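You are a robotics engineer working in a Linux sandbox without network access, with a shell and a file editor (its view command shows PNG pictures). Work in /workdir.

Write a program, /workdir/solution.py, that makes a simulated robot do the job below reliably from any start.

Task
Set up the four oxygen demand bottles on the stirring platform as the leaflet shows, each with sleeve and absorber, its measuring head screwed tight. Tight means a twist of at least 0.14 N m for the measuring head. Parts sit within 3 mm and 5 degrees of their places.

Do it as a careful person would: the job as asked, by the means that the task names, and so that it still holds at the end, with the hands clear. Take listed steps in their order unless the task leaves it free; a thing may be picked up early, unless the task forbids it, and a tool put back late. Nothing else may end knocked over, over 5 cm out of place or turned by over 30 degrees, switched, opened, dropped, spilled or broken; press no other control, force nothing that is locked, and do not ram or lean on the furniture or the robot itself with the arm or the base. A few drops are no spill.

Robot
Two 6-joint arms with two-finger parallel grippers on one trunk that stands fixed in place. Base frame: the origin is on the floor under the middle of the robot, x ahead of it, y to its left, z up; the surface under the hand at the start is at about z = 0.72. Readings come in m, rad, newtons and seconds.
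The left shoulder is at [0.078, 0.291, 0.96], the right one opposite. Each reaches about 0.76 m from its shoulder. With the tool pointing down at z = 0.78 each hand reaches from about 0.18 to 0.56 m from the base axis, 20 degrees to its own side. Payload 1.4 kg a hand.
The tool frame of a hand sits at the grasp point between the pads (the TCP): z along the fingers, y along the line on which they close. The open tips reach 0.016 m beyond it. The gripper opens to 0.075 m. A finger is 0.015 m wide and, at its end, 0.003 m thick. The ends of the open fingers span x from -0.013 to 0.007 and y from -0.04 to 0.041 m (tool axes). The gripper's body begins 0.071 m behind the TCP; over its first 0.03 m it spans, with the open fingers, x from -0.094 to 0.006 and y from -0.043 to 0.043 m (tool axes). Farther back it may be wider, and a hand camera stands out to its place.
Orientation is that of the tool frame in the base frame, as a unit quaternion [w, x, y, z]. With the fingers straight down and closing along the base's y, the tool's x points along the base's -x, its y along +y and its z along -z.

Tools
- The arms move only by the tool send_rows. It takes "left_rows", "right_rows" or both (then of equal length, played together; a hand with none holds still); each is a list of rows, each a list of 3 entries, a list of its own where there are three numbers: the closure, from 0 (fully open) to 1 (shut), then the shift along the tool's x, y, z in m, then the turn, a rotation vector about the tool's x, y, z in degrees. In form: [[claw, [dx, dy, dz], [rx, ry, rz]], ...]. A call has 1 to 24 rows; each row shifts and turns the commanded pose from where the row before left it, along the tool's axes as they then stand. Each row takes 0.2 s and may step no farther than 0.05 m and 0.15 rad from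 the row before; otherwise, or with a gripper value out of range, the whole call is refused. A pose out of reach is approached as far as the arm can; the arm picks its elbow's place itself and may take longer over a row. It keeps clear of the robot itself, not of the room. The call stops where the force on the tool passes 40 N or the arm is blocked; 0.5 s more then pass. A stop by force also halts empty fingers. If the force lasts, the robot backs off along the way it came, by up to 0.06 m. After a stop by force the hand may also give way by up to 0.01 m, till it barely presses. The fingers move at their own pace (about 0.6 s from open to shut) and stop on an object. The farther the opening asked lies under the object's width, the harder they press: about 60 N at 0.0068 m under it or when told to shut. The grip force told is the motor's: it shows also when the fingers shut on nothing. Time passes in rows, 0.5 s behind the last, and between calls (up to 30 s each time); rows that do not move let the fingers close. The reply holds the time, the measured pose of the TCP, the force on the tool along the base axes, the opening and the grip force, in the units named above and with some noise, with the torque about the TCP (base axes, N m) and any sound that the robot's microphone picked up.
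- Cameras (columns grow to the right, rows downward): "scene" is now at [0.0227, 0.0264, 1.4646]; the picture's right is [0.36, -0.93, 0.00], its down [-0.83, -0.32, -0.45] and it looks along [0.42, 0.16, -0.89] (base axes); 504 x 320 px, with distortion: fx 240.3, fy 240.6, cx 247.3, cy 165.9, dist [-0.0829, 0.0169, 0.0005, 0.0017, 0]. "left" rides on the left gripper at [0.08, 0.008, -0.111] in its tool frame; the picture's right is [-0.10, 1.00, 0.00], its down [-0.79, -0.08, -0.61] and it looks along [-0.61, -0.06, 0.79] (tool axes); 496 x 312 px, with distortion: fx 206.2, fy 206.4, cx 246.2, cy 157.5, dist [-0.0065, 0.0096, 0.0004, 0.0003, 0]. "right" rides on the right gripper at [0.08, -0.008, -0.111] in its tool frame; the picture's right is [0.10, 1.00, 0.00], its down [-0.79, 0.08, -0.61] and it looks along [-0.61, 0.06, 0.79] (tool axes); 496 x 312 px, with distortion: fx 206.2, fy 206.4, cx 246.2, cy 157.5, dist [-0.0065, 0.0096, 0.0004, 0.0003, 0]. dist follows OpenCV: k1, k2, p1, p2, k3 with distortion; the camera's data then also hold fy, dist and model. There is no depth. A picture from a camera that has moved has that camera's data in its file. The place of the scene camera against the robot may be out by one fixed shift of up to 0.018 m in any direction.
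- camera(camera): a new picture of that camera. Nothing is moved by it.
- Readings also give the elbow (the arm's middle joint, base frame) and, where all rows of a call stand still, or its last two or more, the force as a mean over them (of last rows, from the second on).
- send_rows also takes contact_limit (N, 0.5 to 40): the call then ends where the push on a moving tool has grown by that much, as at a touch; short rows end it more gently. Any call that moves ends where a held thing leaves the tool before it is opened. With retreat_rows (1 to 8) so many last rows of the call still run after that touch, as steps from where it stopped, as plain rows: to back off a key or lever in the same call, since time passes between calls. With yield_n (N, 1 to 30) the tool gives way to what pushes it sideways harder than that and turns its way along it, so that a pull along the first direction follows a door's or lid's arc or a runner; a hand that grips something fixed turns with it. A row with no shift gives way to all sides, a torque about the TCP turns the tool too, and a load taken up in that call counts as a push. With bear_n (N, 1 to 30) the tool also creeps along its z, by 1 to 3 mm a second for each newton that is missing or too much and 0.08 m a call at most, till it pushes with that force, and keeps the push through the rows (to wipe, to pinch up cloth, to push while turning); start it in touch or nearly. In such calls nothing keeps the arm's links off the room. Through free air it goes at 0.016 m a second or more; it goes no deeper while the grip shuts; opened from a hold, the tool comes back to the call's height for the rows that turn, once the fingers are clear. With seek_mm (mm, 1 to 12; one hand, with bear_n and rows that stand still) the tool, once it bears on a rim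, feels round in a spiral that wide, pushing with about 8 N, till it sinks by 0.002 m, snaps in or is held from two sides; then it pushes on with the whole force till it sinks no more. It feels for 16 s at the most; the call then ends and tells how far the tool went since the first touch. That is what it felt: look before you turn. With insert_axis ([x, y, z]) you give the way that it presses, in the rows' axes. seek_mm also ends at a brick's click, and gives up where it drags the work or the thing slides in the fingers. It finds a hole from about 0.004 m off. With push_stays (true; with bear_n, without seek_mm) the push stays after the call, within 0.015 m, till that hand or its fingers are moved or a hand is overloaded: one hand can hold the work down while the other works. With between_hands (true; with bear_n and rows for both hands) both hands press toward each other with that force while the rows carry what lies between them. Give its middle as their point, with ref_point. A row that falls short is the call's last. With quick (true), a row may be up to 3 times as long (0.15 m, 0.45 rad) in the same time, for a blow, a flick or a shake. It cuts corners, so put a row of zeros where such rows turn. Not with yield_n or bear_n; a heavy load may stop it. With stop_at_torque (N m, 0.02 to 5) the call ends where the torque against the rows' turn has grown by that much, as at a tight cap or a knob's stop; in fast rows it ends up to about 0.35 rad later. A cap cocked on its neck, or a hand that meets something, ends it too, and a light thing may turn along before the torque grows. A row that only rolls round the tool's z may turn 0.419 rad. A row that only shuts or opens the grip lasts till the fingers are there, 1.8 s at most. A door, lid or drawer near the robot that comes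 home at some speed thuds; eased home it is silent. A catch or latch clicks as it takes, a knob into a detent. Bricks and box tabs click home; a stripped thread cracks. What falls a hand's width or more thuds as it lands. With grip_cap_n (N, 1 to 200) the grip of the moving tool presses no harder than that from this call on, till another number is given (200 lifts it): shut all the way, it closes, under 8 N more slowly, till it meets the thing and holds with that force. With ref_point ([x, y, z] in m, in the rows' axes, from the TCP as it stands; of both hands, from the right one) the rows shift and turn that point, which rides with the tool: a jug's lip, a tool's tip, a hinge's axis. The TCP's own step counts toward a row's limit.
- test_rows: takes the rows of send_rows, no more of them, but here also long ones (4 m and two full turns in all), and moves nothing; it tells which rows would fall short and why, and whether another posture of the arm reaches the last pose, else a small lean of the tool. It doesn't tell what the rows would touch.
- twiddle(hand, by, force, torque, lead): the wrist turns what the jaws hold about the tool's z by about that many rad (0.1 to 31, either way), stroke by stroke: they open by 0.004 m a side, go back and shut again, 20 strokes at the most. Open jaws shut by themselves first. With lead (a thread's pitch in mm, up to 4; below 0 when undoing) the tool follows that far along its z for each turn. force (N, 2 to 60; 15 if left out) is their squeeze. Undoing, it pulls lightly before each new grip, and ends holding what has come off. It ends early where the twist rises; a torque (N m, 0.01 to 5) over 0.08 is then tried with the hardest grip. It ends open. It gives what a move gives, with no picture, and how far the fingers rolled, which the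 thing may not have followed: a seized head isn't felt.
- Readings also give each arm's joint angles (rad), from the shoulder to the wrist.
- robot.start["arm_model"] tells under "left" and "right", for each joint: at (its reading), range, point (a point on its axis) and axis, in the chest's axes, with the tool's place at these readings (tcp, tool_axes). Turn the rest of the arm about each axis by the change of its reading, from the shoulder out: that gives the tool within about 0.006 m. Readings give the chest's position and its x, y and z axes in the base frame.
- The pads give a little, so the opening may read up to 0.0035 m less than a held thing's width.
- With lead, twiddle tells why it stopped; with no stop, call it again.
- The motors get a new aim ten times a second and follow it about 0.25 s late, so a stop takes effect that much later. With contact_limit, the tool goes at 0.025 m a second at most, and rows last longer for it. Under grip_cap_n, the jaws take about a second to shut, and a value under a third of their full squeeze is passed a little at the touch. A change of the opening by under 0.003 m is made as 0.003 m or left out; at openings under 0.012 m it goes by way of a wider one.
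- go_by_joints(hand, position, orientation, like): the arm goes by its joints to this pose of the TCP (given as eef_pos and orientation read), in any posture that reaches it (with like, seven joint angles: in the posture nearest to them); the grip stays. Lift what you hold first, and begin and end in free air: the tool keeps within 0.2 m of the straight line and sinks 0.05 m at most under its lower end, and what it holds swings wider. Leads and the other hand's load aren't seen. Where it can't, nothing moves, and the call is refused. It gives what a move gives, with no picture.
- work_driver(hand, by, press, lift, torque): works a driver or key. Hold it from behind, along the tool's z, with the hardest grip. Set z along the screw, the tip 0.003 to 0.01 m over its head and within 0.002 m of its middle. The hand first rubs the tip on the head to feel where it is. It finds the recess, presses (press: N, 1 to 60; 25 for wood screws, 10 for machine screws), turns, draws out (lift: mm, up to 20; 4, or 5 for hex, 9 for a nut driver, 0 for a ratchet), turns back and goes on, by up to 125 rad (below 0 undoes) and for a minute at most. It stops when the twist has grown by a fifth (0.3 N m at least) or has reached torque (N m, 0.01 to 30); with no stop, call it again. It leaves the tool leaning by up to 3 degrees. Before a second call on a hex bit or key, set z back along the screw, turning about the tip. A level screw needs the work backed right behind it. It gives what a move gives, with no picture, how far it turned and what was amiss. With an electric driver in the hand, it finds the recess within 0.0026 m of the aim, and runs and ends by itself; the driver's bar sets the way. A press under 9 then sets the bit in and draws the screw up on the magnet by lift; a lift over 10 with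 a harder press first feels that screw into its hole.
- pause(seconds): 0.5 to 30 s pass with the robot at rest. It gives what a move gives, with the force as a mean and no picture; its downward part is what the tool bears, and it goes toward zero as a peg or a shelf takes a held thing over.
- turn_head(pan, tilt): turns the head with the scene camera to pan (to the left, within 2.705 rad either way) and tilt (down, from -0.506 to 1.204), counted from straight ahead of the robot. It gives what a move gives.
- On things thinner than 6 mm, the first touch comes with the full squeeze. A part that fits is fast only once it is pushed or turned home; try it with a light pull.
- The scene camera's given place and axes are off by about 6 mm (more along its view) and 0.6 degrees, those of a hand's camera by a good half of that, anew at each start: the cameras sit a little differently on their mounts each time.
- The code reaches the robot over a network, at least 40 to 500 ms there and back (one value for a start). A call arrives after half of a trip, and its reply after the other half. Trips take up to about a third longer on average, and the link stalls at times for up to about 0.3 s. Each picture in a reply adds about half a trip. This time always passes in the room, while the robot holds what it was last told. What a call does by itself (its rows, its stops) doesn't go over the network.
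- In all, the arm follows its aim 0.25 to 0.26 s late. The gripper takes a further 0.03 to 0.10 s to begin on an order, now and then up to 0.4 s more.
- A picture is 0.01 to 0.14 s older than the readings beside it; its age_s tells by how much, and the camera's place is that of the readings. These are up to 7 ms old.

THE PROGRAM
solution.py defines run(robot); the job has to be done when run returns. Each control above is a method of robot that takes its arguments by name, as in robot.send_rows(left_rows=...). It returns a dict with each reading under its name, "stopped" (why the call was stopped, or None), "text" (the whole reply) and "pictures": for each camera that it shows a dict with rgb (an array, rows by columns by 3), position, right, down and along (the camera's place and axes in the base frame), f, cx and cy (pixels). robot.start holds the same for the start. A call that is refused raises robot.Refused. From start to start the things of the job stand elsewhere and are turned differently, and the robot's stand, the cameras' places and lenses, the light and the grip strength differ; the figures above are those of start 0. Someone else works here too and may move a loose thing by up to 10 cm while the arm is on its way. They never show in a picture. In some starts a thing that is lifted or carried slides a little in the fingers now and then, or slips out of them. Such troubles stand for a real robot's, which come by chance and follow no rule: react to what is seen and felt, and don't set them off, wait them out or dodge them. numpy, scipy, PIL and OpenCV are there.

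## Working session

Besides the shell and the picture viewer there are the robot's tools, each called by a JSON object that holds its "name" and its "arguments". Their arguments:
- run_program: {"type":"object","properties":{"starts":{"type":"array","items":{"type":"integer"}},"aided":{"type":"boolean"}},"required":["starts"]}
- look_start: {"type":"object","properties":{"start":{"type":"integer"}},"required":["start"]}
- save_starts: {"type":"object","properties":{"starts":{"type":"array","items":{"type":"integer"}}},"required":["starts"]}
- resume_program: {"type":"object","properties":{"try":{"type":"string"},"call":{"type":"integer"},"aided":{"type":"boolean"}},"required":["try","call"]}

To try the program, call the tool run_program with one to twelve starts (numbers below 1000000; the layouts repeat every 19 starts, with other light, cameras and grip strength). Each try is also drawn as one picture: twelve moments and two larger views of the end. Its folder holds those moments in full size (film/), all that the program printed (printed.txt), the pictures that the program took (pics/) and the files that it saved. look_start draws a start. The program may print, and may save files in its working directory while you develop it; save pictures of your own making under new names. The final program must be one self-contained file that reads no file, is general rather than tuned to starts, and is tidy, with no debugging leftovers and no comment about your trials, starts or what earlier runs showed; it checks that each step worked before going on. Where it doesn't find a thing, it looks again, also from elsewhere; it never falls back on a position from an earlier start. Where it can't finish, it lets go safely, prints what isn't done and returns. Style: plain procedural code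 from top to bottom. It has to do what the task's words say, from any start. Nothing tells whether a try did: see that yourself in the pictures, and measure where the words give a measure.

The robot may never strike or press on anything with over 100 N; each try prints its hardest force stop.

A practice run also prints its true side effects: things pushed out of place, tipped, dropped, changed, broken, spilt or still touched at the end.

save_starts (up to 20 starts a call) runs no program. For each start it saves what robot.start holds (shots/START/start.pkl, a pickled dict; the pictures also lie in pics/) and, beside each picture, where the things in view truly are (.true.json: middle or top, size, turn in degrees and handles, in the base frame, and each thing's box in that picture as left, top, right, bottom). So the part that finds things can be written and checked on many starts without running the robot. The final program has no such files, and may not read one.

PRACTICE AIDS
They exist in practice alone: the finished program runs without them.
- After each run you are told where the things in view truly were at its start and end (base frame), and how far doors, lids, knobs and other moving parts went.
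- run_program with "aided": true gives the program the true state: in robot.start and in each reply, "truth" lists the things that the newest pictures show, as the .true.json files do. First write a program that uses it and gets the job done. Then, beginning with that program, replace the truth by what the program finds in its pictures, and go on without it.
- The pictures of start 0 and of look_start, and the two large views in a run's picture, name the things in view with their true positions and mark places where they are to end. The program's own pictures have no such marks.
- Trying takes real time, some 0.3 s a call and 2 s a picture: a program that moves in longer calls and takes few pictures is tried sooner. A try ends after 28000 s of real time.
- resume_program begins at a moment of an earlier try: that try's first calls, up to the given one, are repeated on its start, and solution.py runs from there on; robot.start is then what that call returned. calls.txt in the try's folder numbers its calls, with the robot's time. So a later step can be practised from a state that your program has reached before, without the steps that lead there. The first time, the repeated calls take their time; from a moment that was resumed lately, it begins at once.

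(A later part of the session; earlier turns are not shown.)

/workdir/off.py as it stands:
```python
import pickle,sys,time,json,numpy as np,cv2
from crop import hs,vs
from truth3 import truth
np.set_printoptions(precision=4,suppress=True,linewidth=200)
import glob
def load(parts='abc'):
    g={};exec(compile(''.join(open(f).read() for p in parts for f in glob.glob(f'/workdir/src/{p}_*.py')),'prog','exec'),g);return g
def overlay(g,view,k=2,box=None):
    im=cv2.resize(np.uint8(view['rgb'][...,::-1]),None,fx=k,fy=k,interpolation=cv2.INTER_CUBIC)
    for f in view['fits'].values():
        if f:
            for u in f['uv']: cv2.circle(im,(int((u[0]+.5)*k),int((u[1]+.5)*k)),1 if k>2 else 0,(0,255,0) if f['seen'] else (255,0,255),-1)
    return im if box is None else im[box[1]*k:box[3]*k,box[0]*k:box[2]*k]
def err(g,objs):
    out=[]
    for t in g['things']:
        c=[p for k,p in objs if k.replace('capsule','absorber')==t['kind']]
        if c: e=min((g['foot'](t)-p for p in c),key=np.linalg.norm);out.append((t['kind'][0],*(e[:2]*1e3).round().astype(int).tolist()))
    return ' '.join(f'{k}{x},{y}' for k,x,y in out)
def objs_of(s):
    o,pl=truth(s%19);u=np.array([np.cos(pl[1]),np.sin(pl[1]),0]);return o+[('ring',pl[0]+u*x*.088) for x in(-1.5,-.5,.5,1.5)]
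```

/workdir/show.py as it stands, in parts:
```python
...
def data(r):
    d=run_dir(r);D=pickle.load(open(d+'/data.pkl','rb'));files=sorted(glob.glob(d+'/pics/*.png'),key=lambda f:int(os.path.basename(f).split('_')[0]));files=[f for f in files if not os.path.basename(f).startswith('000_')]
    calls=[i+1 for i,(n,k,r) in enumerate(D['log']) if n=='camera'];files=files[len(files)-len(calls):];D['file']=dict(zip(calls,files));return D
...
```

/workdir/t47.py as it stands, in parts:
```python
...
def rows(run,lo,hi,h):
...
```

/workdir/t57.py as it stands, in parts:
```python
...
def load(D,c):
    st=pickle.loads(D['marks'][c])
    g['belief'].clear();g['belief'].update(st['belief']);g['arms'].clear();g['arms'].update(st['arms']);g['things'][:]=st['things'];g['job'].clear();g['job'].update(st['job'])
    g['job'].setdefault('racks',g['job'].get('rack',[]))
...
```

{"name": "run_program", "arguments": {"starts": [7610,7611,7612,7613,7614,7615,7616,7617,7618,7620], "aided": false}}

```text
start 7610: the program ran to its end; ended at 2126 s after 1333 calls; force stops 0; side effects: none; picture: runs/049_start7610/film.png
truly, at the start (base frame, m): stirring platform middle [0.443, 0.04, 0.741], turned -92.0 degrees; oxygen demand bottle middle [0.369, 0.332, 0.782], turned -76.0 degrees; rubber sleeve middle [0.234, 0.378, 0.743], turned 138.0 degrees; absorber capsule middle [0.268, 0.003, 0.752], turned -90.0 degrees; oxygen demand bottle middle [0.61, 0.333, 0.782], turned -166.0 degrees; rubber sleeve middle [0.227, 0.482, 0.743], turned 39.0 degrees; absorber capsule middle [0.268, -0.039, 0.752], turned -90.0 degrees; oxygen demand bottle middle [0.374, 0.518, 0.782], turned -97.0 degrees; rubber sleeve middle [0.292, 0.061, 0.743], turned 124.0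 degrees; absorber capsule middle [0.268, -0.081, 0.752], turned -90.0 degrees; oxygen demand bottle middle [0.486, 0.456, 0.782], turned 51.0 degrees; rubber sleeve middle [0.238, -0.223, 0.743], turned 163.0 degrees; absorber capsule middle [0.268, -0.123, 0.752], turned -90.0 degrees; measuring head middle [0.386, -0.195, 0.747], turned -80.0 degrees; measuring head middle [0.544, -0.24, 0.747], turned 35.0 degrees; measuring head middle [0.363, -0.354, 0.747], turned 88.0 degrees
truly, at the end (base frame, m): stirring platform middle [0.443, 0.04, 0.741], turned -92.0 degrees; oxygen demand bottle middle [0.437, -0.093, 0.81], turned 99.0 degrees; oxygen demand bottle middle [0.442, -0.005, 0.81], turned 2.0 degrees; oxygen demand bottle middle [0.445, 0.083, 0.81], turned 50.0 degrees; oxygen demand bottle middle [0.449, 0.172, 0.81], turned -164.0 degrees; measuring head middle [0.437, -0.093, 0.886], turned 142.0 degrees; measuring head middle [0.445, 0.083, 0.886], turned -27.0 degrees; measuring head middle [0.442, -0.005, 0.886], turned 20.0 degrees; measuring head middle [0.449, 0.172, 0.886], turned 130.0 degrees; yellow stopcock middle [0.265, 0.775, 0.749], turned -90.0 degrees; purple stopcock middle [0.265, 0.815, 0.749], turned -90.0 degrees; green cartridge middle [0.363, 0.755, 0.763], turned -90.0 degrees
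Done: four bottles set up, with their heads tight.

start 7611: the program ran to its end; ended at 2180 s after 1288 calls; force stops 0; side effects: none; picture: runs/049_start7611/film.png
truly, at the start (base frame, m): stirring platform middle [0.457, 0.049, 0.741], turned -83.0 degrees; oxygen demand bottle middle [0.59, 0.223, 0.782], turned -91.0 degrees; rubber sleeve middle [0.462, 0.279, 0.743], turned 37.0 degrees; absorber capsule middle [0.331, -0.1, 0.752], turned -108.0 degrees; oxygen demand bottle middle [0.375, 0.341, 0.782], turned 179.0 degrees; rubber sleeve middle [0.284, 0.313, 0.743], turned 125.0 degrees; absorber capsule middle [0.318, -0.14, 0.752], turned -108.0 degrees; oxygen demand bottle middle [0.548, 0.414, 0.782], turned 80.0 degrees; rubber sleeve middle [0.245, 0.077, 0.743], turned -76.0 degrees; absorber capsule middle [0.306, -0.18, 0.752], turned -108.0 degrees; oxygen demand bottle middle [0.343, 0.425, 0.782], turned -156.0 degrees; rubber sleeve middle [0.603, 0.006, 0.743], turned 11.0 degrees; absorber capsule middle [0.293, -0.22, 0.752], turned -108.0 degrees; measuring head middle [0.434, -0.385, 0.747], turned 49.0 degrees; measuring head middle [0.576, -0.216, 0.747], turned -54.0 degrees; measuring head middle [0.556, -0.324, 0.747], turned 7.0 degrees
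truly, at the end (base frame, m): stirring platform middle [0.457, 0.049, 0.741], turned -83.0 degrees; oxygen demand bottle middle [0.474, -0.083, 0.81], turned 108.0 degrees; oxygen demand bottle middle [0.452, 0.091, 0.81], turned 50.0 degrees; oxygen demand bottle middle [0.463, 0.004, 0.81], turned -107.0 degrees; oxygen demand bottle middle [0.44, 0.179, 0.81], turned -12.0 degrees; measuring head middle [0.463, 0.004, 0.886], turned -7.0 degrees; measuring head middle [0.452, 0.091, 0.886], turned -117.0 degrees; measuring head middle [0.44, 0.179, 0.886], turned -64.0 degrees; measuring head middle [0.474, -0.083, 0.886], turned 84.0 degrees; yellow stopcock middle [0.315, 0.725, 0.749], turned -90.0 degrees; purple stopcock middle [0.315, 0.765, 0.749], turned -90.0 degrees; green cartridge middle [0.413, 0.705, 0.763], turned -90.0 degrees
Done: four bottles set up, with their heads tight.

start 7612: the program ran to its end; ended at 2389 s after 1282 calls; force stops 0; side effects: none; picture: runs/049_start7612/film.png
truly, at the start (base frame, m): stirring platform middle [0.486, 0.203, 0.741], turned -90.0 degrees; oxygen demand bottle middle [0.674, 0.5, 0.782], turned -40.0 degrees; rubber sleeve middle [0.56, 0.492, 0.743], turned 177.0 degrees; absorber capsule middle [0.279, 0.128, 0.752], turned -89.0 degrees; oxygen demand bottle middle [0.43, 0.721, 0.782], turned 143.0 degrees; rubber sleeve middle [0.592, 0.216, 0.743], turned -29.0 degrees; absorber capsule middle [0.279, 0.086, 0.752], turned -89.0 degrees; oxygen demand bottle middle [0.41, 0.621, 0.782], turned 106.0 degrees; rubber sleeve middle [0.335, 0.597, 0.743], turned 102.0 degrees; absorber capsule middle [0.28, 0.044, 0.752], turned -89.0 degrees; oxygen demand bottle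 middle [0.451, 0.5, 0.782], turned -19.0 degrees; rubber sleeve middle [0.375, 0.377, 0.743], turned -28.0 degrees; absorber capsule middle [0.281, 0.002, 0.752], turned -89.0 degrees; measuring head middle [0.348, -0.144, 0.747], turned 47.0 degrees; measuring head middle [0.376, 0.056, 0.747], turned -48.0 degrees; measuring head middle [0.61, -0.184, 0.747], turned 167.0 degrees
truly, at the end (base frame, m): stirring platform middle [0.486, 0.203, 0.741], turned -90.0 degrees; oxygen demand bottle middle [0.486, 0.158, 0.81], turned 117.0 degrees; oxygen demand bottle middle [0.486, 0.246, 0.81], turned -92.0 degrees; oxygen demand bottle middle [0.485, 0.335, 0.81], turned -16.0 degrees; oxygen demand bottle middle [0.487, 0.07, 0.81], turned 157.0 degrees; measuring head middle [0.486, 0.246, 0.886], turned -75.0 degrees; measuring head middle [0.487, 0.07, 0.886], turned -152.0 degrees; measuring head middle [0.486, 0.158, 0.886], turned 77.0 degrees; measuring head middle [0.485, 0.335, 0.886], turned -61.0 degrees; sleeve holder middle [0.318, 0.35, 0.731], turned -90.0 degrees
Done: four bottles set up, with their heads tight.

start 7613: the program ran to its end; ended at 2031 s after 1237 calls; force stops 0; side effects: none; picture: runs/049_start7613/film.png
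truly, at the start (base frame, m): stirring platform middle [0.39, 0.172, 0.741], turned -95.0 degrees; oxygen demand bottle middle [0.452, 0.609, 0.782], turned 159.0 degrees; rubber sleeve middle [0.266, 0.215, 0.743], turned -77.0 degrees; absorber capsule middle [0.272, 0.143, 0.752], turned -106.0 degrees; oxygen demand bottle middle [0.429, 0.456, 0.782], turned 60.0 degrees; rubber sleeve middle [0.547, 0.41, 0.743], turned 13.0 degrees; absorber capsule middle [0.26, 0.103, 0.752], turned -106.0 degrees; oxygen demand bottle middle [0.327, 0.562, 0.782], turned -116.0 degrees; rubber sleeve middle [0.202, 0.286, 0.743], turned 100.0 degrees; absorber capsule middle [0.249, 0.062, 0.752], turned -106.0 degrees; oxygen demand bottle middle [0.636, 0.506, 0.782], turned 165.0 degrees; rubber sleeve middle [0.51, 0.111, 0.743], turned 133.0 degrees; absorber capsule middle [0.237, 0.022, 0.752], turned -106.0 degrees; measuring head middle [0.28, -0.098, 0.747], turned 95.0 degrees; measuring head middle [0.521, 0.033, 0.747], turned -83.0 degrees; measuring head middle [0.481, -0.075, 0.747], turned -62.0 degrees
truly, at the end (base frame, m): stirring platform middle [0.39, 0.172, 0.741], turned -95.0 degrees; oxygen demand bottle middle [0.402, 0.303, 0.81], turned 42.0 degrees; oxygen demand bottle middle [0.379, 0.041, 0.81], turned -145.0 degrees; oxygen demand bottle middle [0.394, 0.215, 0.81], turned 12.0 degrees; oxygen demand bottle middle [0.387, 0.128, 0.81], turned -17.0 degrees; measuring head middle [0.402, 0.303, 0.886], turned 41.0 degrees; measuring head middle [0.387, 0.128, 0.886], turned 167.0 degrees; measuring head middle [0.379, 0.041, 0.886], turned 174.0 degrees; measuring head middle [0.394, 0.215, 0.886], turned -79.0 degrees; sleeve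 holder middle [0.268, 0.35, 0.731], turned -90.0 degrees
Done: four bottles set up, with their heads tight.

start 7614: the program ran to its end; ended at 2063 s after 1181 calls; force stops 0; side effects: none; picture: runs/049_start7614/film.png
truly, at the start (base frame, m): stirring platform middle [0.412, 0.202, 0.741], turned -87.0 degrees; rubber sleeve middle [0.389, 0.425, 0.743], turned -146.0 degrees; absorber capsule middle [0.293, 0.148, 0.752], turned -106.0 degrees; oxygen demand bottle middle [0.506, 0.471, 0.782], turned -179.0 degrees; rubber sleeve middle [0.248, 0.226, 0.743], turned 71.0 degrees; absorber capsule middle [0.281, 0.108, 0.752], turned -106.0 degrees; oxygen demand bottle middle [0.414, 0.501, 0.782], turned -173.0 degrees; rubber sleeve middle [0.294, 0.348, 0.743], turned 59.0 degrees; absorber capsule middle [0.27, 0.068, 0.752], turned -106.0 degrees; oxygen demand bottle middle [0.51, 0.632, 0.782], turned -179.0 degrees; rubber sleeve middle [0.531, 0.316, 0.743], turned -131.0 degrees; absorber capsule middle [0.258, 0.027, 0.752], turned -106.0 degrees; measuring head middle [0.389, -0.049, 0.747], turned -67.0 degrees; measuring head middle [0.3, -0.079, 0.747], turned -56.0 degrees; measuring head middle [0.528, -0.151, 0.747], turned -177.0 degrees; measuring head middle [0.528, 0.037, 0.747], turned 64.0 degrees
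truly, at the end (base frame, m): stirring platform middle [0.412, 0.201, 0.741], turned -87.0 degrees; oxygen demand bottle middle [0.421, 0.069, 0.81], turned -57.0 degrees; oxygen demand bottle middle [0.406, 0.333, 0.81], turned 85.0 degrees; oxygen demand bottle middle [0.41, 0.244, 0.81], turned -12.0 degrees; oxygen demand bottle middle [0.416, 0.157, 0.81], turned -22.0 degrees; measuring head middle [0.406, 0.333, 0.886], turned -159.0 degrees; measuring head middle [0.41, 0.244, 0.886], turned -175.0 degrees; measuring head middle [0.416, 0.157, 0.886], turned 91.0 degrees; measuring head middle [0.421, 0.069, 0.886], turned -30.0 degrees; sleeve holder middle [0.261, 0.382, 0.731], turned -90.0 degrees
Done: four bottles set up, with their heads tight.

start 7615: the program ran to its end; ended at 2263 s after 1373 calls; force stops 0; side effects: none; picture: runs/049_start7615/film.png
truly, at the start (base frame, m): stirring platform middle [0.519, 0.051, 0.741], turned 93.0 degrees; oxygen demand bottle middle [0.474, 0.534, 0.782], turned 151.0 degrees; rubber sleeve middle [0.291, 0.227, 0.743], turned 76.0 degrees; absorber capsule middle [0.311, 0.068, 0.752], turned -79.0 degrees; oxygen demand bottle middle [0.357, 0.58, 0.782], turned 151.0 degrees; rubber sleeve middle [0.31, 0.362, 0.743], turned 152.0 degrees; absorber capsule middle [0.319, 0.027, 0.752], turned -79.0 degrees; oxygen demand bottle middle [0.447, 0.356, 0.782], turned 121.0 degrees; rubber sleeve middle [0.442, 0.425, 0.743], turned 3.0 degrees; absorber capsule middle [0.327, -0.014, 0.752], turned -79.0 degrees; oxygen demand bottle middle [0.754, 0.452, 0.782], turned 95.0 degrees; rubber sleeve middle [0.548, 0.374, 0.743], turned 6.0 degrees; absorber capsule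 middle [0.334, -0.056, 0.752], turned -79.0 degrees; measuring head middle [0.556, -0.21, 0.747], turned -80.0 degrees; measuring head middle [0.402, -0.189, 0.747], turned -46.0 degrees; measuring head middle [0.63, -0.046, 0.747], turned -10.0 degrees
truly, at the end (base frame, m): stirring platform middle [0.519, 0.051, 0.741], turned 93.0 degrees; oxygen demand bottle middle [0.516, 0.094, 0.81], turned -54.0 degrees; oxygen demand bottle middle [0.522, 0.006, 0.81], turned -44.0 degrees; oxygen demand bottle middle [0.51, 0.182, 0.81], turned -40.0 degrees; oxygen demand bottle middle [0.528, -0.081, 0.81], turned -96.0 degrees; measuring head middle [0.516, 0.094, 0.886], turned -168.0 degrees; measuring head middle [0.51, 0.182, 0.886], turned -142.0 degrees; measuring head middle [0.522, 0.006, 0.886], turned -91.0 degrees; measuring head middle [0.528, -0.081, 0.886], turned 106.0 degrees
Done: four bottles set up, with their heads tight.

start 7616: the program ran to its end; ended at 2156 s after 1187 calls; force stops 0; side effects: none; picture: runs/049_start7616/film.png
truly, at the start (base frame, m): stirring platform middle [0.481, -0.009, 0.741], turned 75.0 degrees; oxygen demand bottle middle [0.545, 0.344, 0.782], turned 169.0 degrees; rubber sleeve middle [0.254, 0.144, 0.743], turned 138.0 degrees; absorber capsule middle [0.315, 0.067, 0.752], turned -86.0 degrees; oxygen demand bottle middle [0.396, 0.243, 0.782], turned 76.0 degrees; rubber sleeve middle [0.385, 0.35, 0.743], turned -151.0 degrees; absorber capsule middle [0.317, 0.025, 0.752], turned -86.0 degrees; oxygen demand bottle middle [0.463, 0.473, 0.782], turned 139.0 degrees; rubber sleeve middle [0.352, 0.41, 0.743], turned -81.0 degrees; absorber capsule middle [0.32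, -0.017, 0.752], turned -86.0 degrees; oxygen demand bottle middle [0.497, 0.564, 0.782], turned 80.0 degrees; rubber sleeve middle [0.575, 0.251, 0.743], turned -88.0 degrees; absorber capsule middle [0.323, -0.059, 0.752], turned -86.0 degrees; measuring head middle [0.313, -0.336, 0.747], turned 166.0 degrees; measuring head middle [0.305, -0.253, 0.747], turned 151.0 degrees; measuring head middle [0.714, -0.195, 0.747], turned -129.0 degrees
truly, at the end (base frame, m): stirring platform middle [0.481, -0.009, 0.741], turned 75.0 degrees; oxygen demand bottle middle [0.448, -0.137, 0.81], turned -16.0 degrees; oxygen demand bottle middle [0.471, -0.052, 0.81], turned -114.0 degrees; oxygen demand bottle middle [0.493, 0.033, 0.81], turned -92.0 degrees; oxygen demand bottle middle [0.516, 0.117, 0.81], turned -148.0 degrees; measuring head middle [0.471, -0.052, 0.886], turned 128.0 degrees; measuring head middle [0.516, 0.117, 0.886], turned 62.0 degrees; measuring head middle [0.493, 0.033, 0.886], turned 132.0 degrees; measuring head middle [0.448, -0.137, 0.886], turned -163.0 degrees; sleeve holder middle [0.318, 0.25, 0.731], turned -90.0 degrees
Done: four bottles set up, with their heads tight.

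start 7617: the program ran to its end; ended at 2066 s after 1216 calls; force stops 0; side effects: none; picture: runs/049_start7617/film.png
truly, at the start (base frame, m): stirring platform middle [0.426, 0.115, 0.741], turned -90.0 degrees; oxygen demand bottle middle [0.359, 0.423, 0.782], turned 116.0 degrees; rubber sleeve middle [0.347, 0.338, 0.743], turned -25.0 degrees; absorber capsule middle [0.267, 0.109, 0.752], turned -87.0 degrees; oxygen demand bottle middle [0.24, 0.451, 0.782], turned 58.0 degrees; rubber sleeve middle [0.206, 0.07, 0.743], turned -18.0 degrees; absorber capsule middle [0.269, 0.067, 0.752], turned -87.0 degrees; rubber sleeve middle [0.334, -0.165, 0.743], turned -49.0 degrees; absorber capsule middle [0.271, 0.025, 0.752], turned -87.0 degrees; oxygen demand bottle middle [0.5, 0.403, 0.782], turned -61.0 degrees; rubber sleeve middle [0.334, 0.168, 0.743], turned -82.0 degrees; absorber capsule middle [0.273, -0.017, 0.752], turned -87.0 degrees; measuring head middle [0.522, -0.123, 0.747], turned -62.0 degrees; measuring head middle [0.411, -0.143, 0.747], turned 154.0 degrees; measuring head middle [0.381, -0.274, 0.747], turned 8.0 degrees; measuring head middle [0.228, -0.098, 0.747], turned -92.0 degrees
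truly, at the end (base frame, m): stirring platform middle [0.426, 0.115, 0.741], turned -90.0 degrees; oxygen demand bottle middle [0.428, -0.017, 0.81], turned -78.0 degrees; oxygen demand bottle middle [0.425, 0.246, 0.81], turned -97.0 degrees; oxygen demand bottle middle [0.427, 0.07, 0.81], turned -138.0 degrees; oxygen demand bottle middle [0.427, 0.159, 0.81], turned 108.0 degrees; measuring head middle [0.428, -0.017, 0.886], turned -148.0 degrees; measuring head middle [0.427, 0.159, 0.886], turned 60.0 degrees; measuring head middle [0.427, 0.07, 0.886], turned -64.0 degrees; measuring head middle [0.425, 0.246, 0.886], turned -82.0 degrees; yellow stopcock middle [0.265, 0.825, 0.749], turned -90.0 degrees
Done: four bottles set up, with their heads tight.

start 7618: the program ran to its end; ended at 658 s after 379 calls; force stops 0; side effects: none; picture: runs/049_start7618/film.png
truly, at the start (base frame, m): stirring platform middle [0.488, 0.252, 0.741], turned 125.0 degrees; oxygen demand bottle middle [0.208, 0.467, 0.782], turned -148.0 degrees; rubber sleeve middle [0.238, 0.345, 0.743], turned 73.0 degrees; absorber capsule middle [0.34, 0.024, 0.752], turned -20.0 degrees; oxygen demand bottle middle [0.301, 0.419, 0.782], turned 47.0 degrees; rubber sleeve middle [0.227, 0.282, 0.743], turned 121.0 degrees; absorber capsule middle [0.38, 0.009, 0.752], turned -20.0 degrees; oxygen demand bottle middle [0.278, 0.544, 0.782], turned 70.0 degrees; rubber sleeve middle [0.447, 0.08, 0.743], turned -117.0 degrees; absorber capsule middle [0.419, -0.006, 0.752], turned -20.0 degrees; oxygen demand bottle middle [0.126, 0.521, 0.782], turned 74.0 degrees; rubber sleeve middle [0.194, 0.17, 0.743], turned 106.0 degrees; absorber capsule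 middle [0.459, -0.02, 0.752], turned -20.0 degrees; measuring head middle [0.524, -0.122, 0.747], turned -95.0 degrees; measuring head middle [0.629, -0.144, 0.747], turned 23.0 degrees; measuring head middle [0.698, 0.003, 0.747], turned 96.0 degrees
truly, at the end (base frame, m): stirring platform middle [0.488, 0.252, 0.741], turned 125.0 degrees; oxygen demand bottle middle [0.411, 0.361, 0.81], turned -123.0 degrees; rubber sleeve middle [0.463, 0.288, 0.862], turned 4.0 degrees; absorber capsule middle [0.34, 0.024, 0.752], turned -20.0 degrees; oxygen demand bottle middle [0.464, 0.289, 0.81], turned -21.0 degrees; rubber sleeve middle [0.564, 0.142, 0.862], turned 70.0 degrees; absorber capsule middle [0.38, 0.009, 0.752], turned -20.0 degrees; oxygen demand bottle middle [0.514, 0.216, 0.81], turned 27.0 degrees; rubber sleeve middle [0.514, 0.215, 0.862], turned -99.0 degrees; absorber capsule middle [0.419, -0.006, 0.752], turned -20.0 degrees; oxygen demand bottle middle [0.564, 0.143, 0.81], turned 38.0 degrees; rubber sleeve middle [0.147, 0.192, 0.733], turned 64.0 degrees; measuring head middle [0.524, -0.122, 0.747], turned -95.0 degrees; measuring head middle [0.629, -0.144, 0.747], turned 23.0 degrees; measuring head middle [0.698, 0.003, 0.747], turned 96.0 degrees; measuring head middle [0.787, -0.111, 0.747], turned 117.0 degrees
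Not done: 1 of the sleeves not found; 1 of the sleeves not in place; 4 of the absorbers not in place; 4 of the heads not in place

start 7620: the program ran to its end; ended at 2193 s after 1205 calls; force stops 0; side effects: none; picture: runs/049_start7620/film.png
truly, at the start (base frame, m): stirring platform middle [0.452, 0.237, 0.741], turned -96.0 degrees; oxygen demand bottle middle [0.588, 0.207, 0.782], turned 88.0 degrees; rubber sleeve middle [0.247, 0.451, 0.743], turned 159.0 degrees; absorber capsule middle [0.324, 0.146, 0.752], turned -90.0 degrees; oxygen demand bottle middle [0.507, 0.68, 0.782], turned 178.0 degrees; rubber sleeve middle [0.332, 0.608, 0.743], turned -163.0 degrees; absorber capsule middle [0.324, 0.104, 0.752], turned -90.0 degrees; oxygen demand bottle middle [0.435, 0.585, 0.782], turned 16.0 degrees; rubber sleeve middle [0.485, 0.512, 0.743], turned 64.0 degrees; absorber capsule middle [0.323, 0.062, 0.752], turned -90.0 degrees; oxygen demand bottle middle [0.576, 0.543, 0.782], turned -159.0 degrees; rubber sleeve middle [0.323, 0.547, 0.743], turned -12.0 degrees; absorber capsule middle [0.323, 0.02, 0.752], turned -90.0 degrees; measuring head middle [0.597, -0.028, 0.747], turned 31.0 degrees; measuring head middle [0.468, -0.037, 0.747], turned -41.0 degrees; measuring head middle [0.489, -0.196, 0.747], turned -15.0 degrees
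truly, at the end (base frame, m): stirring platform middle [0.452, 0.237, 0.741], turned -96.0 degrees; oxygen demand bottle middle [0.44, 0.106, 0.81], turned -63.0 degrees; oxygen demand bottle middle [0.456, 0.281, 0.81], turned 119.0 degrees; oxygen demand bottle middle [0.464, 0.368, 0.81], turned 22.0 degrees; oxygen demand bottle middle [0.448, 0.192, 0.81], turned -18.0 degrees; measuring head middle [0.448, 0.192, 0.886], turned -74.0 degrees; measuring head middle [0.456, 0.281, 0.886], turned 40.0 degrees; measuring head middle [0.44, 0.106, 0.886], turned -110.0 degrees; measuring head middle [0.464, 0.368, 0.886], turned -90.0 degrees; sleeve holder middle [0.318, 0.35, 0.731], turned -90.0 degrees
Done: four bottles set up, with their heads tight.
```

```bash
cd /workdir && ls runs/049_start7618/pics | grep png | sort -n | tr '\n' ' '; cat show.py | head -30
```

```text
000_left.png 000_right.png 000_scene.png 002_left.png 004_right.png 007_scene.png 009_left.png 012_left.png 014_left.png 017_left.png 022_right.png 025_right.png 027_right.png 030_right.png 036_left.png 038_left.png 040_left.png 043_left.png 048_scene.png 049_scene.png 052_left.png 056_left.png 069_left.png 070_right.png 074_left.png 075_right.png 078_left.png 079_right.png 087_left.png 088_right.png 097_left.png 106_left.png 121_left.png 122_right.png 125_left.png 126_right.png 137_left.png 138_right.png 145_left.png 146_right.png 155_left.png 161_left.png 172_left.png 173_right.png 176_left.png 177_right.png 184_left.png 185_right.png 192_left.png 195_left.png 207_left.png 208_right.png 215_left.png 216_right.png 223_left.png 224_right.png 230_right.png 235_right.png 254_right.png 255_left.png 265_right.png 266_left.png 273_right.png 274_left.png 280_left.png 285_left.png 295_left.png 296_right.png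 300_left.png 301_right.png 307_left.png 308_right.png 315_left.png 320_left.png 331_left.png 332_right.png 335_left.png 336_right.png 342_left.png 343_right.png 350_left.png 351_left.png 354_left.png 362_right.png 366_scene.png 368_left.png 370_left.png 372_left.png 374_left.png 378_right.png 380_right.png 383_right.png 385_right.png 389_left.png 391_left.png 393_left.png 395_left.png 402_left.png 408_right.png 411_right.png 413_right.png 415_right.png 421_right.png 426_scene.png from off import *
import os
def run_dir(r): return sorted(glob.glob(f'/workdir/runs/{r}*'))[0]
def data(r):
    d=run_dir(r);D=pickle.load(open(d+'/data.pkl','rb'));files=sorted(glob.glob(d+'/pics/*.png'),key=lambda f:int(os.path.basename(f).split('_')[0]));files=[f for f in files if not os.path.basename(f).startswith('000_')]
    calls=[i+1 for i,(n,k,r) in enumerate(D['log']) if n=='camera'];files=files[len(files)-len(calls):];D['file']=dict(zip(calls,files));return D
def pic(D,n,k=2,box=None,dots=True):
    im=cv2.imread(D['file'][n]);im=(255*(im/255.)**.75).astype(np.uint8);im=cv2.resize(im,None,fx=k,fy=k,interpolation=cv2.INTER_CUBIC)
    for name,f in D['fits'].get(n,{}).items() if dots else []:
        c=(0,255,0) if f['seen'] else (255,0,255)
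        for u in f['uv']: cv2.circle(im,(int((u[0]+.5)*k),int((u[1]+.5)*k)),1 if k>2 else 0,c,-1)
        u=f['uv'][f['uv'][:,1].argmin()]*k;cv2.putText(im,f"{name} {f.get('score',0)*100:.0f}",(int(u[0])-25,int(u[1])-4),0,.38,(0,255,255),1)
    if box: im=im[int(box[1]*k):int(box[3]*k),int(box[0]*k):int(box[2]*k)].copy()
    cv2.putText(im,str(n),(3,14),0,.5,(0,0,255),2);return im
if __name__=='__main__':
    a=sys.argv[1:];D=data(a[0]);k=float(os.environ.get('K',1.5));box=eval(os.environ.get('B','None'));c=int(os.environ.get('C',2));ims=[pic(D,int(n),k,box,not os.environ.get('N')) for n in a[1:]]
    cv2.imwrite('/workdir/v/x.png',vs([hs(ims[i:i+c]) for i in range(0,len(ims),c)]))
```

View /workdir/runs/049_start7618/film.png

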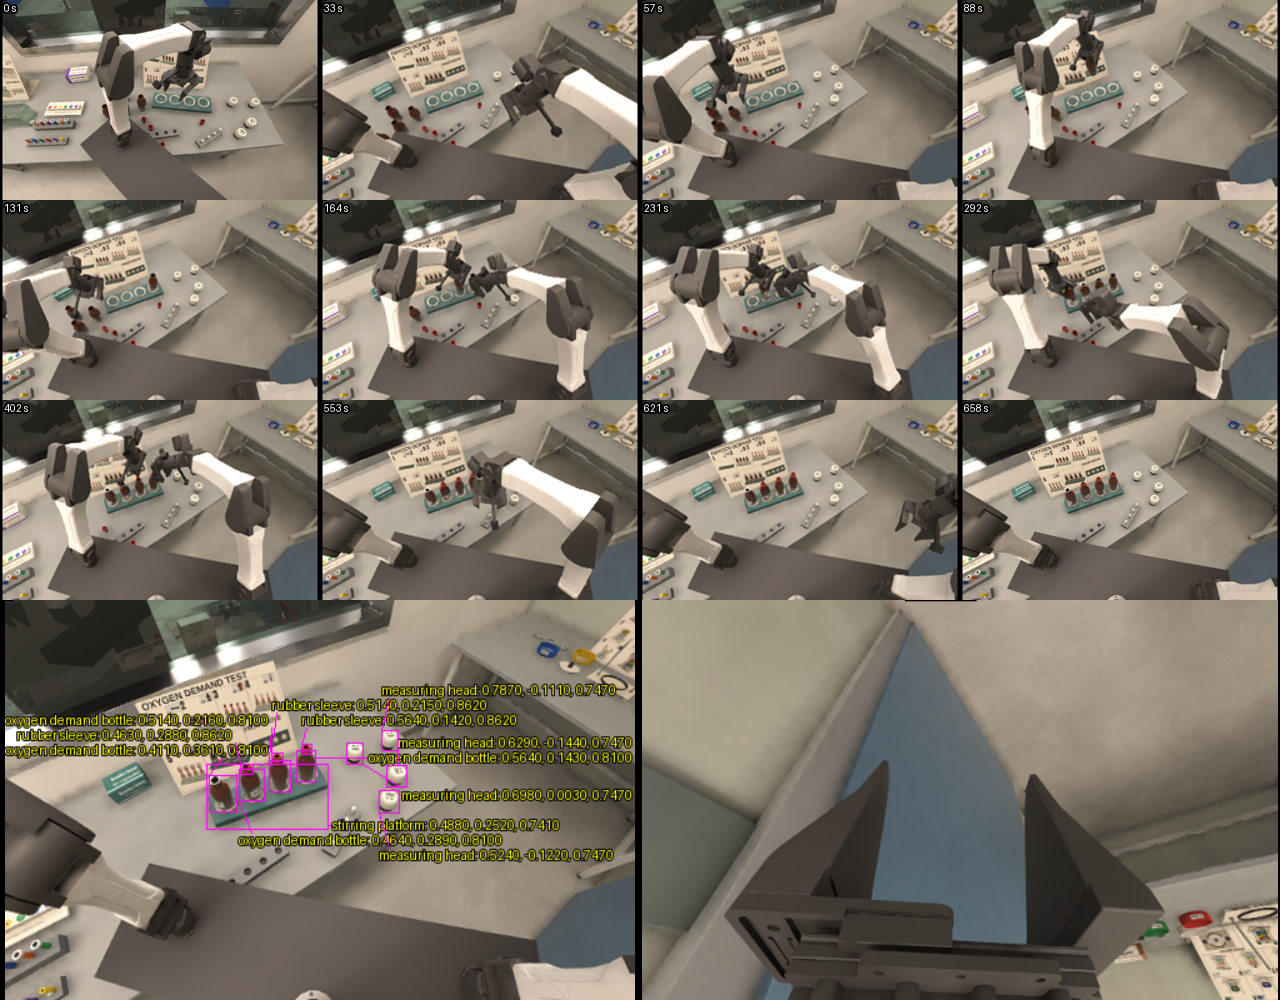

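```bash
cd /workdir && cat > mont.py <<'EOF'
import sys,glob,cv2,numpy as np,os
d=sorted(glob.glob(f'/workdir/runs/{sys.argv[1]}*'))[0];k=float(os.environ.get('K',1));c=int(os.environ.get('C',3));ims=[]
for n in sys.argv[2:]:
    f=glob.glob(f'{d}/pics/{int(n):03d}_*.png')[0];im=cv2.resize(cv2.imread(f),(int(496*k),int(312*k)),interpolation=cv2.INTER_CUBIC)
    im=(255*(im/255.)**.75).astype(np.uint8);cv2.putText(im,os.path.basename(f)[:-4],(3,14),0,.5,(0,0,255),2);ims.append(im)
while len(ims)%c: ims.append(ims[0]*0)
cv2.imwrite('/workdir/v/x.png',np.vstack([np.hstack(ims[i:i+c]) for i in range(0,len(ims),c)]))
EOF
python3 mont.py 049_start7618 315 350 351 354 362 366 389 393 395 402 408 411; sed -n 300,325p runs/049_start7618/calls.txt | tr '\n' ';'
```

```text
300 469.7 s send_rows;301 469.8 s camera;302 470.1 s camera;303 475.9 s send_rows;304 479.5 s send_rows;305 480.3 s go_by_joints;306 481.1 s send_rows;307 484.5 s send_rows;308 484.6 s camera;309 484.8 s camera;310 490.4 s send_rows;311 493.6 s send_rows;312 493.7 s camera;313 499.2 s send_rows;314 504.8 s send_rows;315 505.6 s send_rows;316 506.4 s go_by_joints;317 512.0 s send_rows;318 514.8 s send_rows;319 514.9 s camera;320 520.4 s send_rows;321 523.2 s send_rows;322 524.0 s go_by_joints;323 524.1 s camera;324 527.3 s send_rows;325 527.4 s camera;
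```

View /workdir/v/x.png

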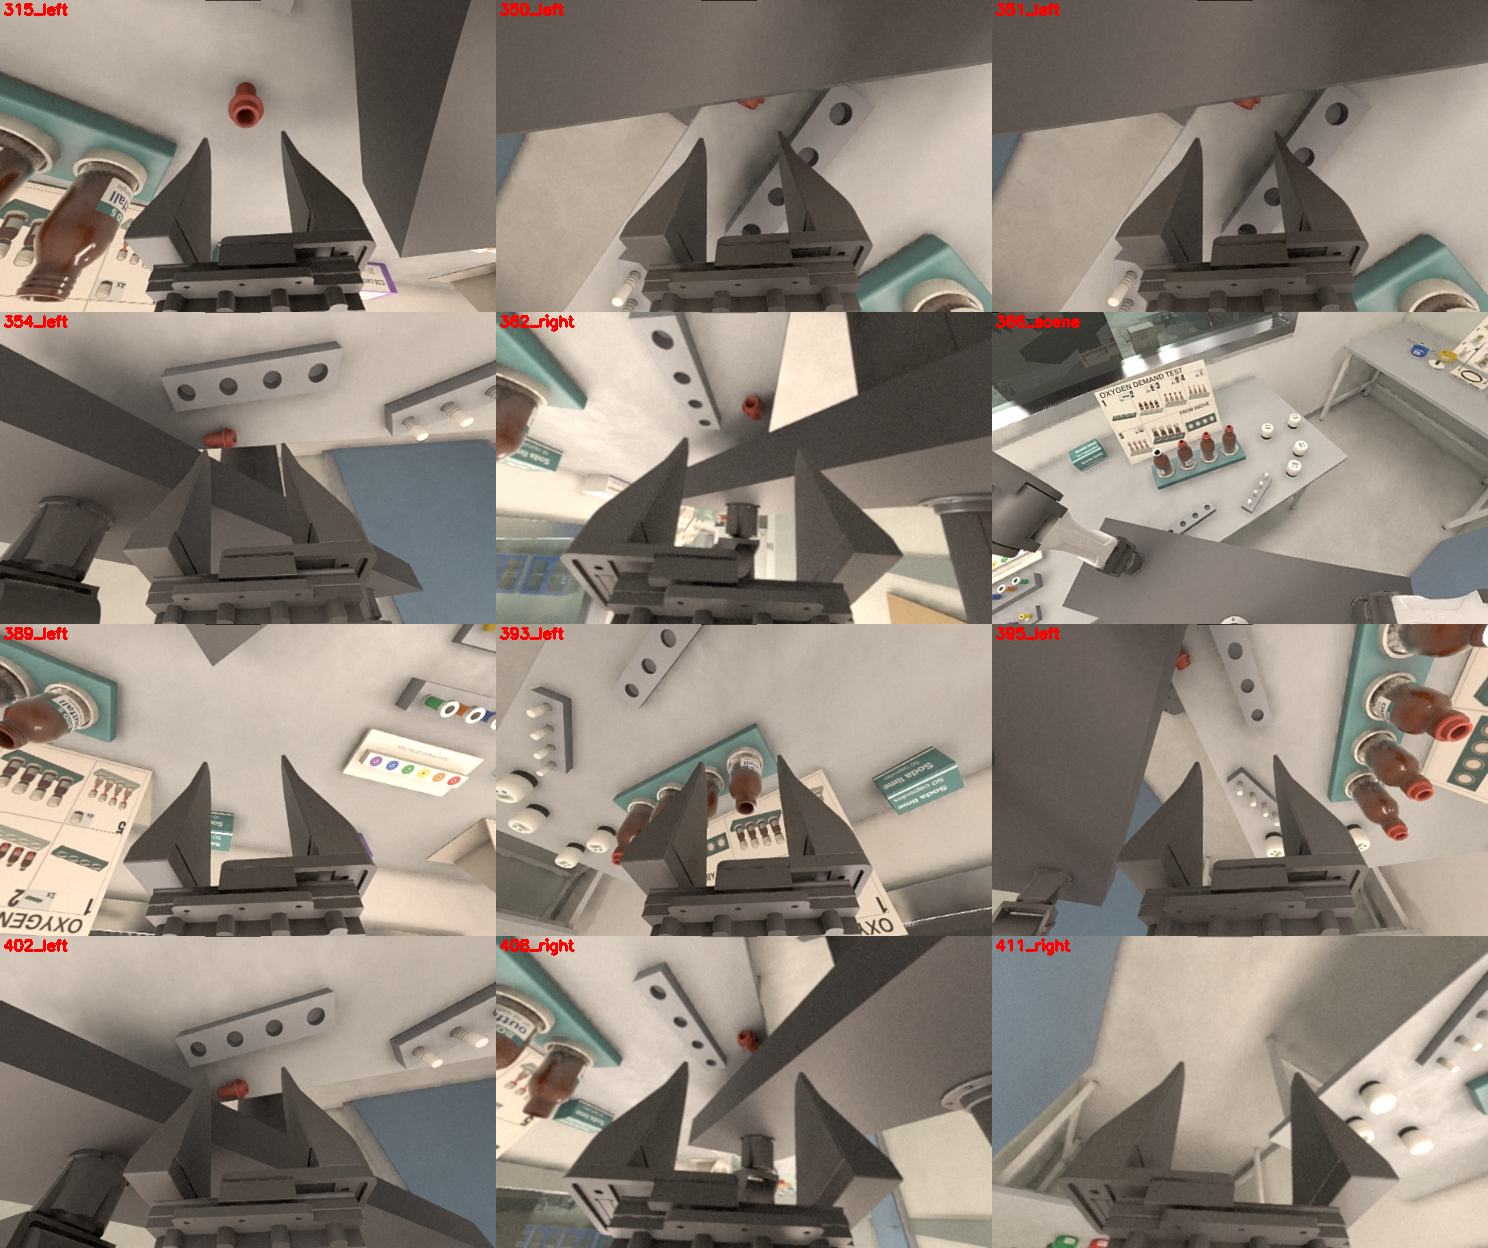

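```bash
cd /workdir && cat > t71.py <<'EOF'
"""Searches and scene looks in clean runs, from the pictures' camera data."""
import sys,glob,json,os,numpy as np
for r in sys.argv[1:]:
  for D in sorted(glob.glob(f'runs/{r}_start*')):
    F=sorted(glob.glob(D+'/pics/*.json'),key=lambda f:int(os.path.basename(f).split('_')[0]))
    P=[(int(os.path.basename(f).split('_')[0]),os.path.basename(f).split('_')[1][:-5],json.load(open(f))) for f in F if 'true' not in f]
    pos=lambda p:np.array(p[2]['position'])
    first=next(i for i,p in enumerate(P) if p[1]=='scene' and p[0]>0)
    ref=[pos(P[first+k]) for k in (1,2)]
    searches=[P[i][0] for i in range(first+3,len(P)-2) if P[i][1]=='scene' and all(np.linalg.norm(pos(P[i+1+k])-ref[k])<.03 for k in (0,1))]
    scenes=[p[0] for p in P if p[1]=='scene' and p[0]>0]
    calls=open(D+'/calls.txt').read()
    print(D[-4:],'searches',searches,'scenes',[s for s in scenes if s not in searches],'pauses',calls.count('pause'))
EOF
python3 t71.py 048 049
```

```text
7600 searches [287] scenes [7, 34, 1427] pauses 0
7601 searches [58] scenes [7, 34, 1327] pauses 1
7602 searches [409] scenes [7, 35, 1667] pauses 0
7603 searches [301] scenes [6, 33, 1495] pauses 0
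7604 searches [] scenes [7, 34, 1279] pauses 0
7605 searches [] scenes [7, 34, 1305] pauses 0
7606 searches [1013] scenes [7, 34, 1444] pauses 1
7607 searches [111] scenes [7, 35, 36, 1430] pauses 1
7608 searches [] scenes [7, 34, 1356] pauses 0
7609 searches [178] scenes [7, 48, 1667] pauses 1
7610 searches [] scenes [6, 33, 1402] pauses 0
7611 searches [318] scenes [6, 33, 351, 370, 376, 1354] pauses 0
7612 searches [302] scenes [7, 34, 1353] pauses 0
7613 searches [] scenes [7, 34, 1304] pauses 0
7614 searches [] scenes [7, 34, 1249] pauses 0
7615 searches [] scenes [7, 34, 1444] pauses 0
7616 searches [] scenes [7, 34, 1256] pauses 0
7617 searches [] scenes [7, 34, 1284] pauses 0
7618 searches [366] scenes [7, 48, 49, 426] pauses 0
7620 searches [] scenes [7, 34, 1274] pauses 0
```

```bash
cd /workdir && cat > mont2.py <<'EOF'
import sys,glob,cv2,numpy as np,os
k=float(os.environ.get('K',.62));n=int(os.environ.get('N',5));rows=[]
for a in sys.argv[1:]:
    s,at=a.split(':');d=sorted(glob.glob(f'/workdir/runs/*start{s}'))[-1]
    F=sorted(glob.glob(d+'/pics/*.png'),key=lambda f:int(os.path.basename(f).split('_')[0]))
    F=[f for f in F if int(os.path.basename(f).split('_')[0])<=int(at)][-n:];ims=[]
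    for f in F:
        im=cv2.resize(cv2.imread(f),(int(496*k),int(312*k)),interpolation=cv2.INTER_AREA)
        im=(255*(im/255.)**.75).astype(np.uint8);cv2.putText(im,s+' '+os.path.basename(f)[:-4],(3,14),0,.45,(0,0,255),1);ims.append(im)
    rows.append(np.hstack(ims))
cv2.imwrite('/workdir/v/x.png',np.vstack(rows))
EOF
python3 mont2.py 7611:318 7612:302 7600:287 7601:58 7602:409 7603:301 7606:1013 7607:111 7609:178; for s in 7601 7606 7607 7609; do grep -n pause runs/048_start$s/calls.txt; done
```

```text
40:40 69.7 s pause
944:944 1503.8 s pause
83:83 169.1 s pause
145:145 230.6 s pause
```

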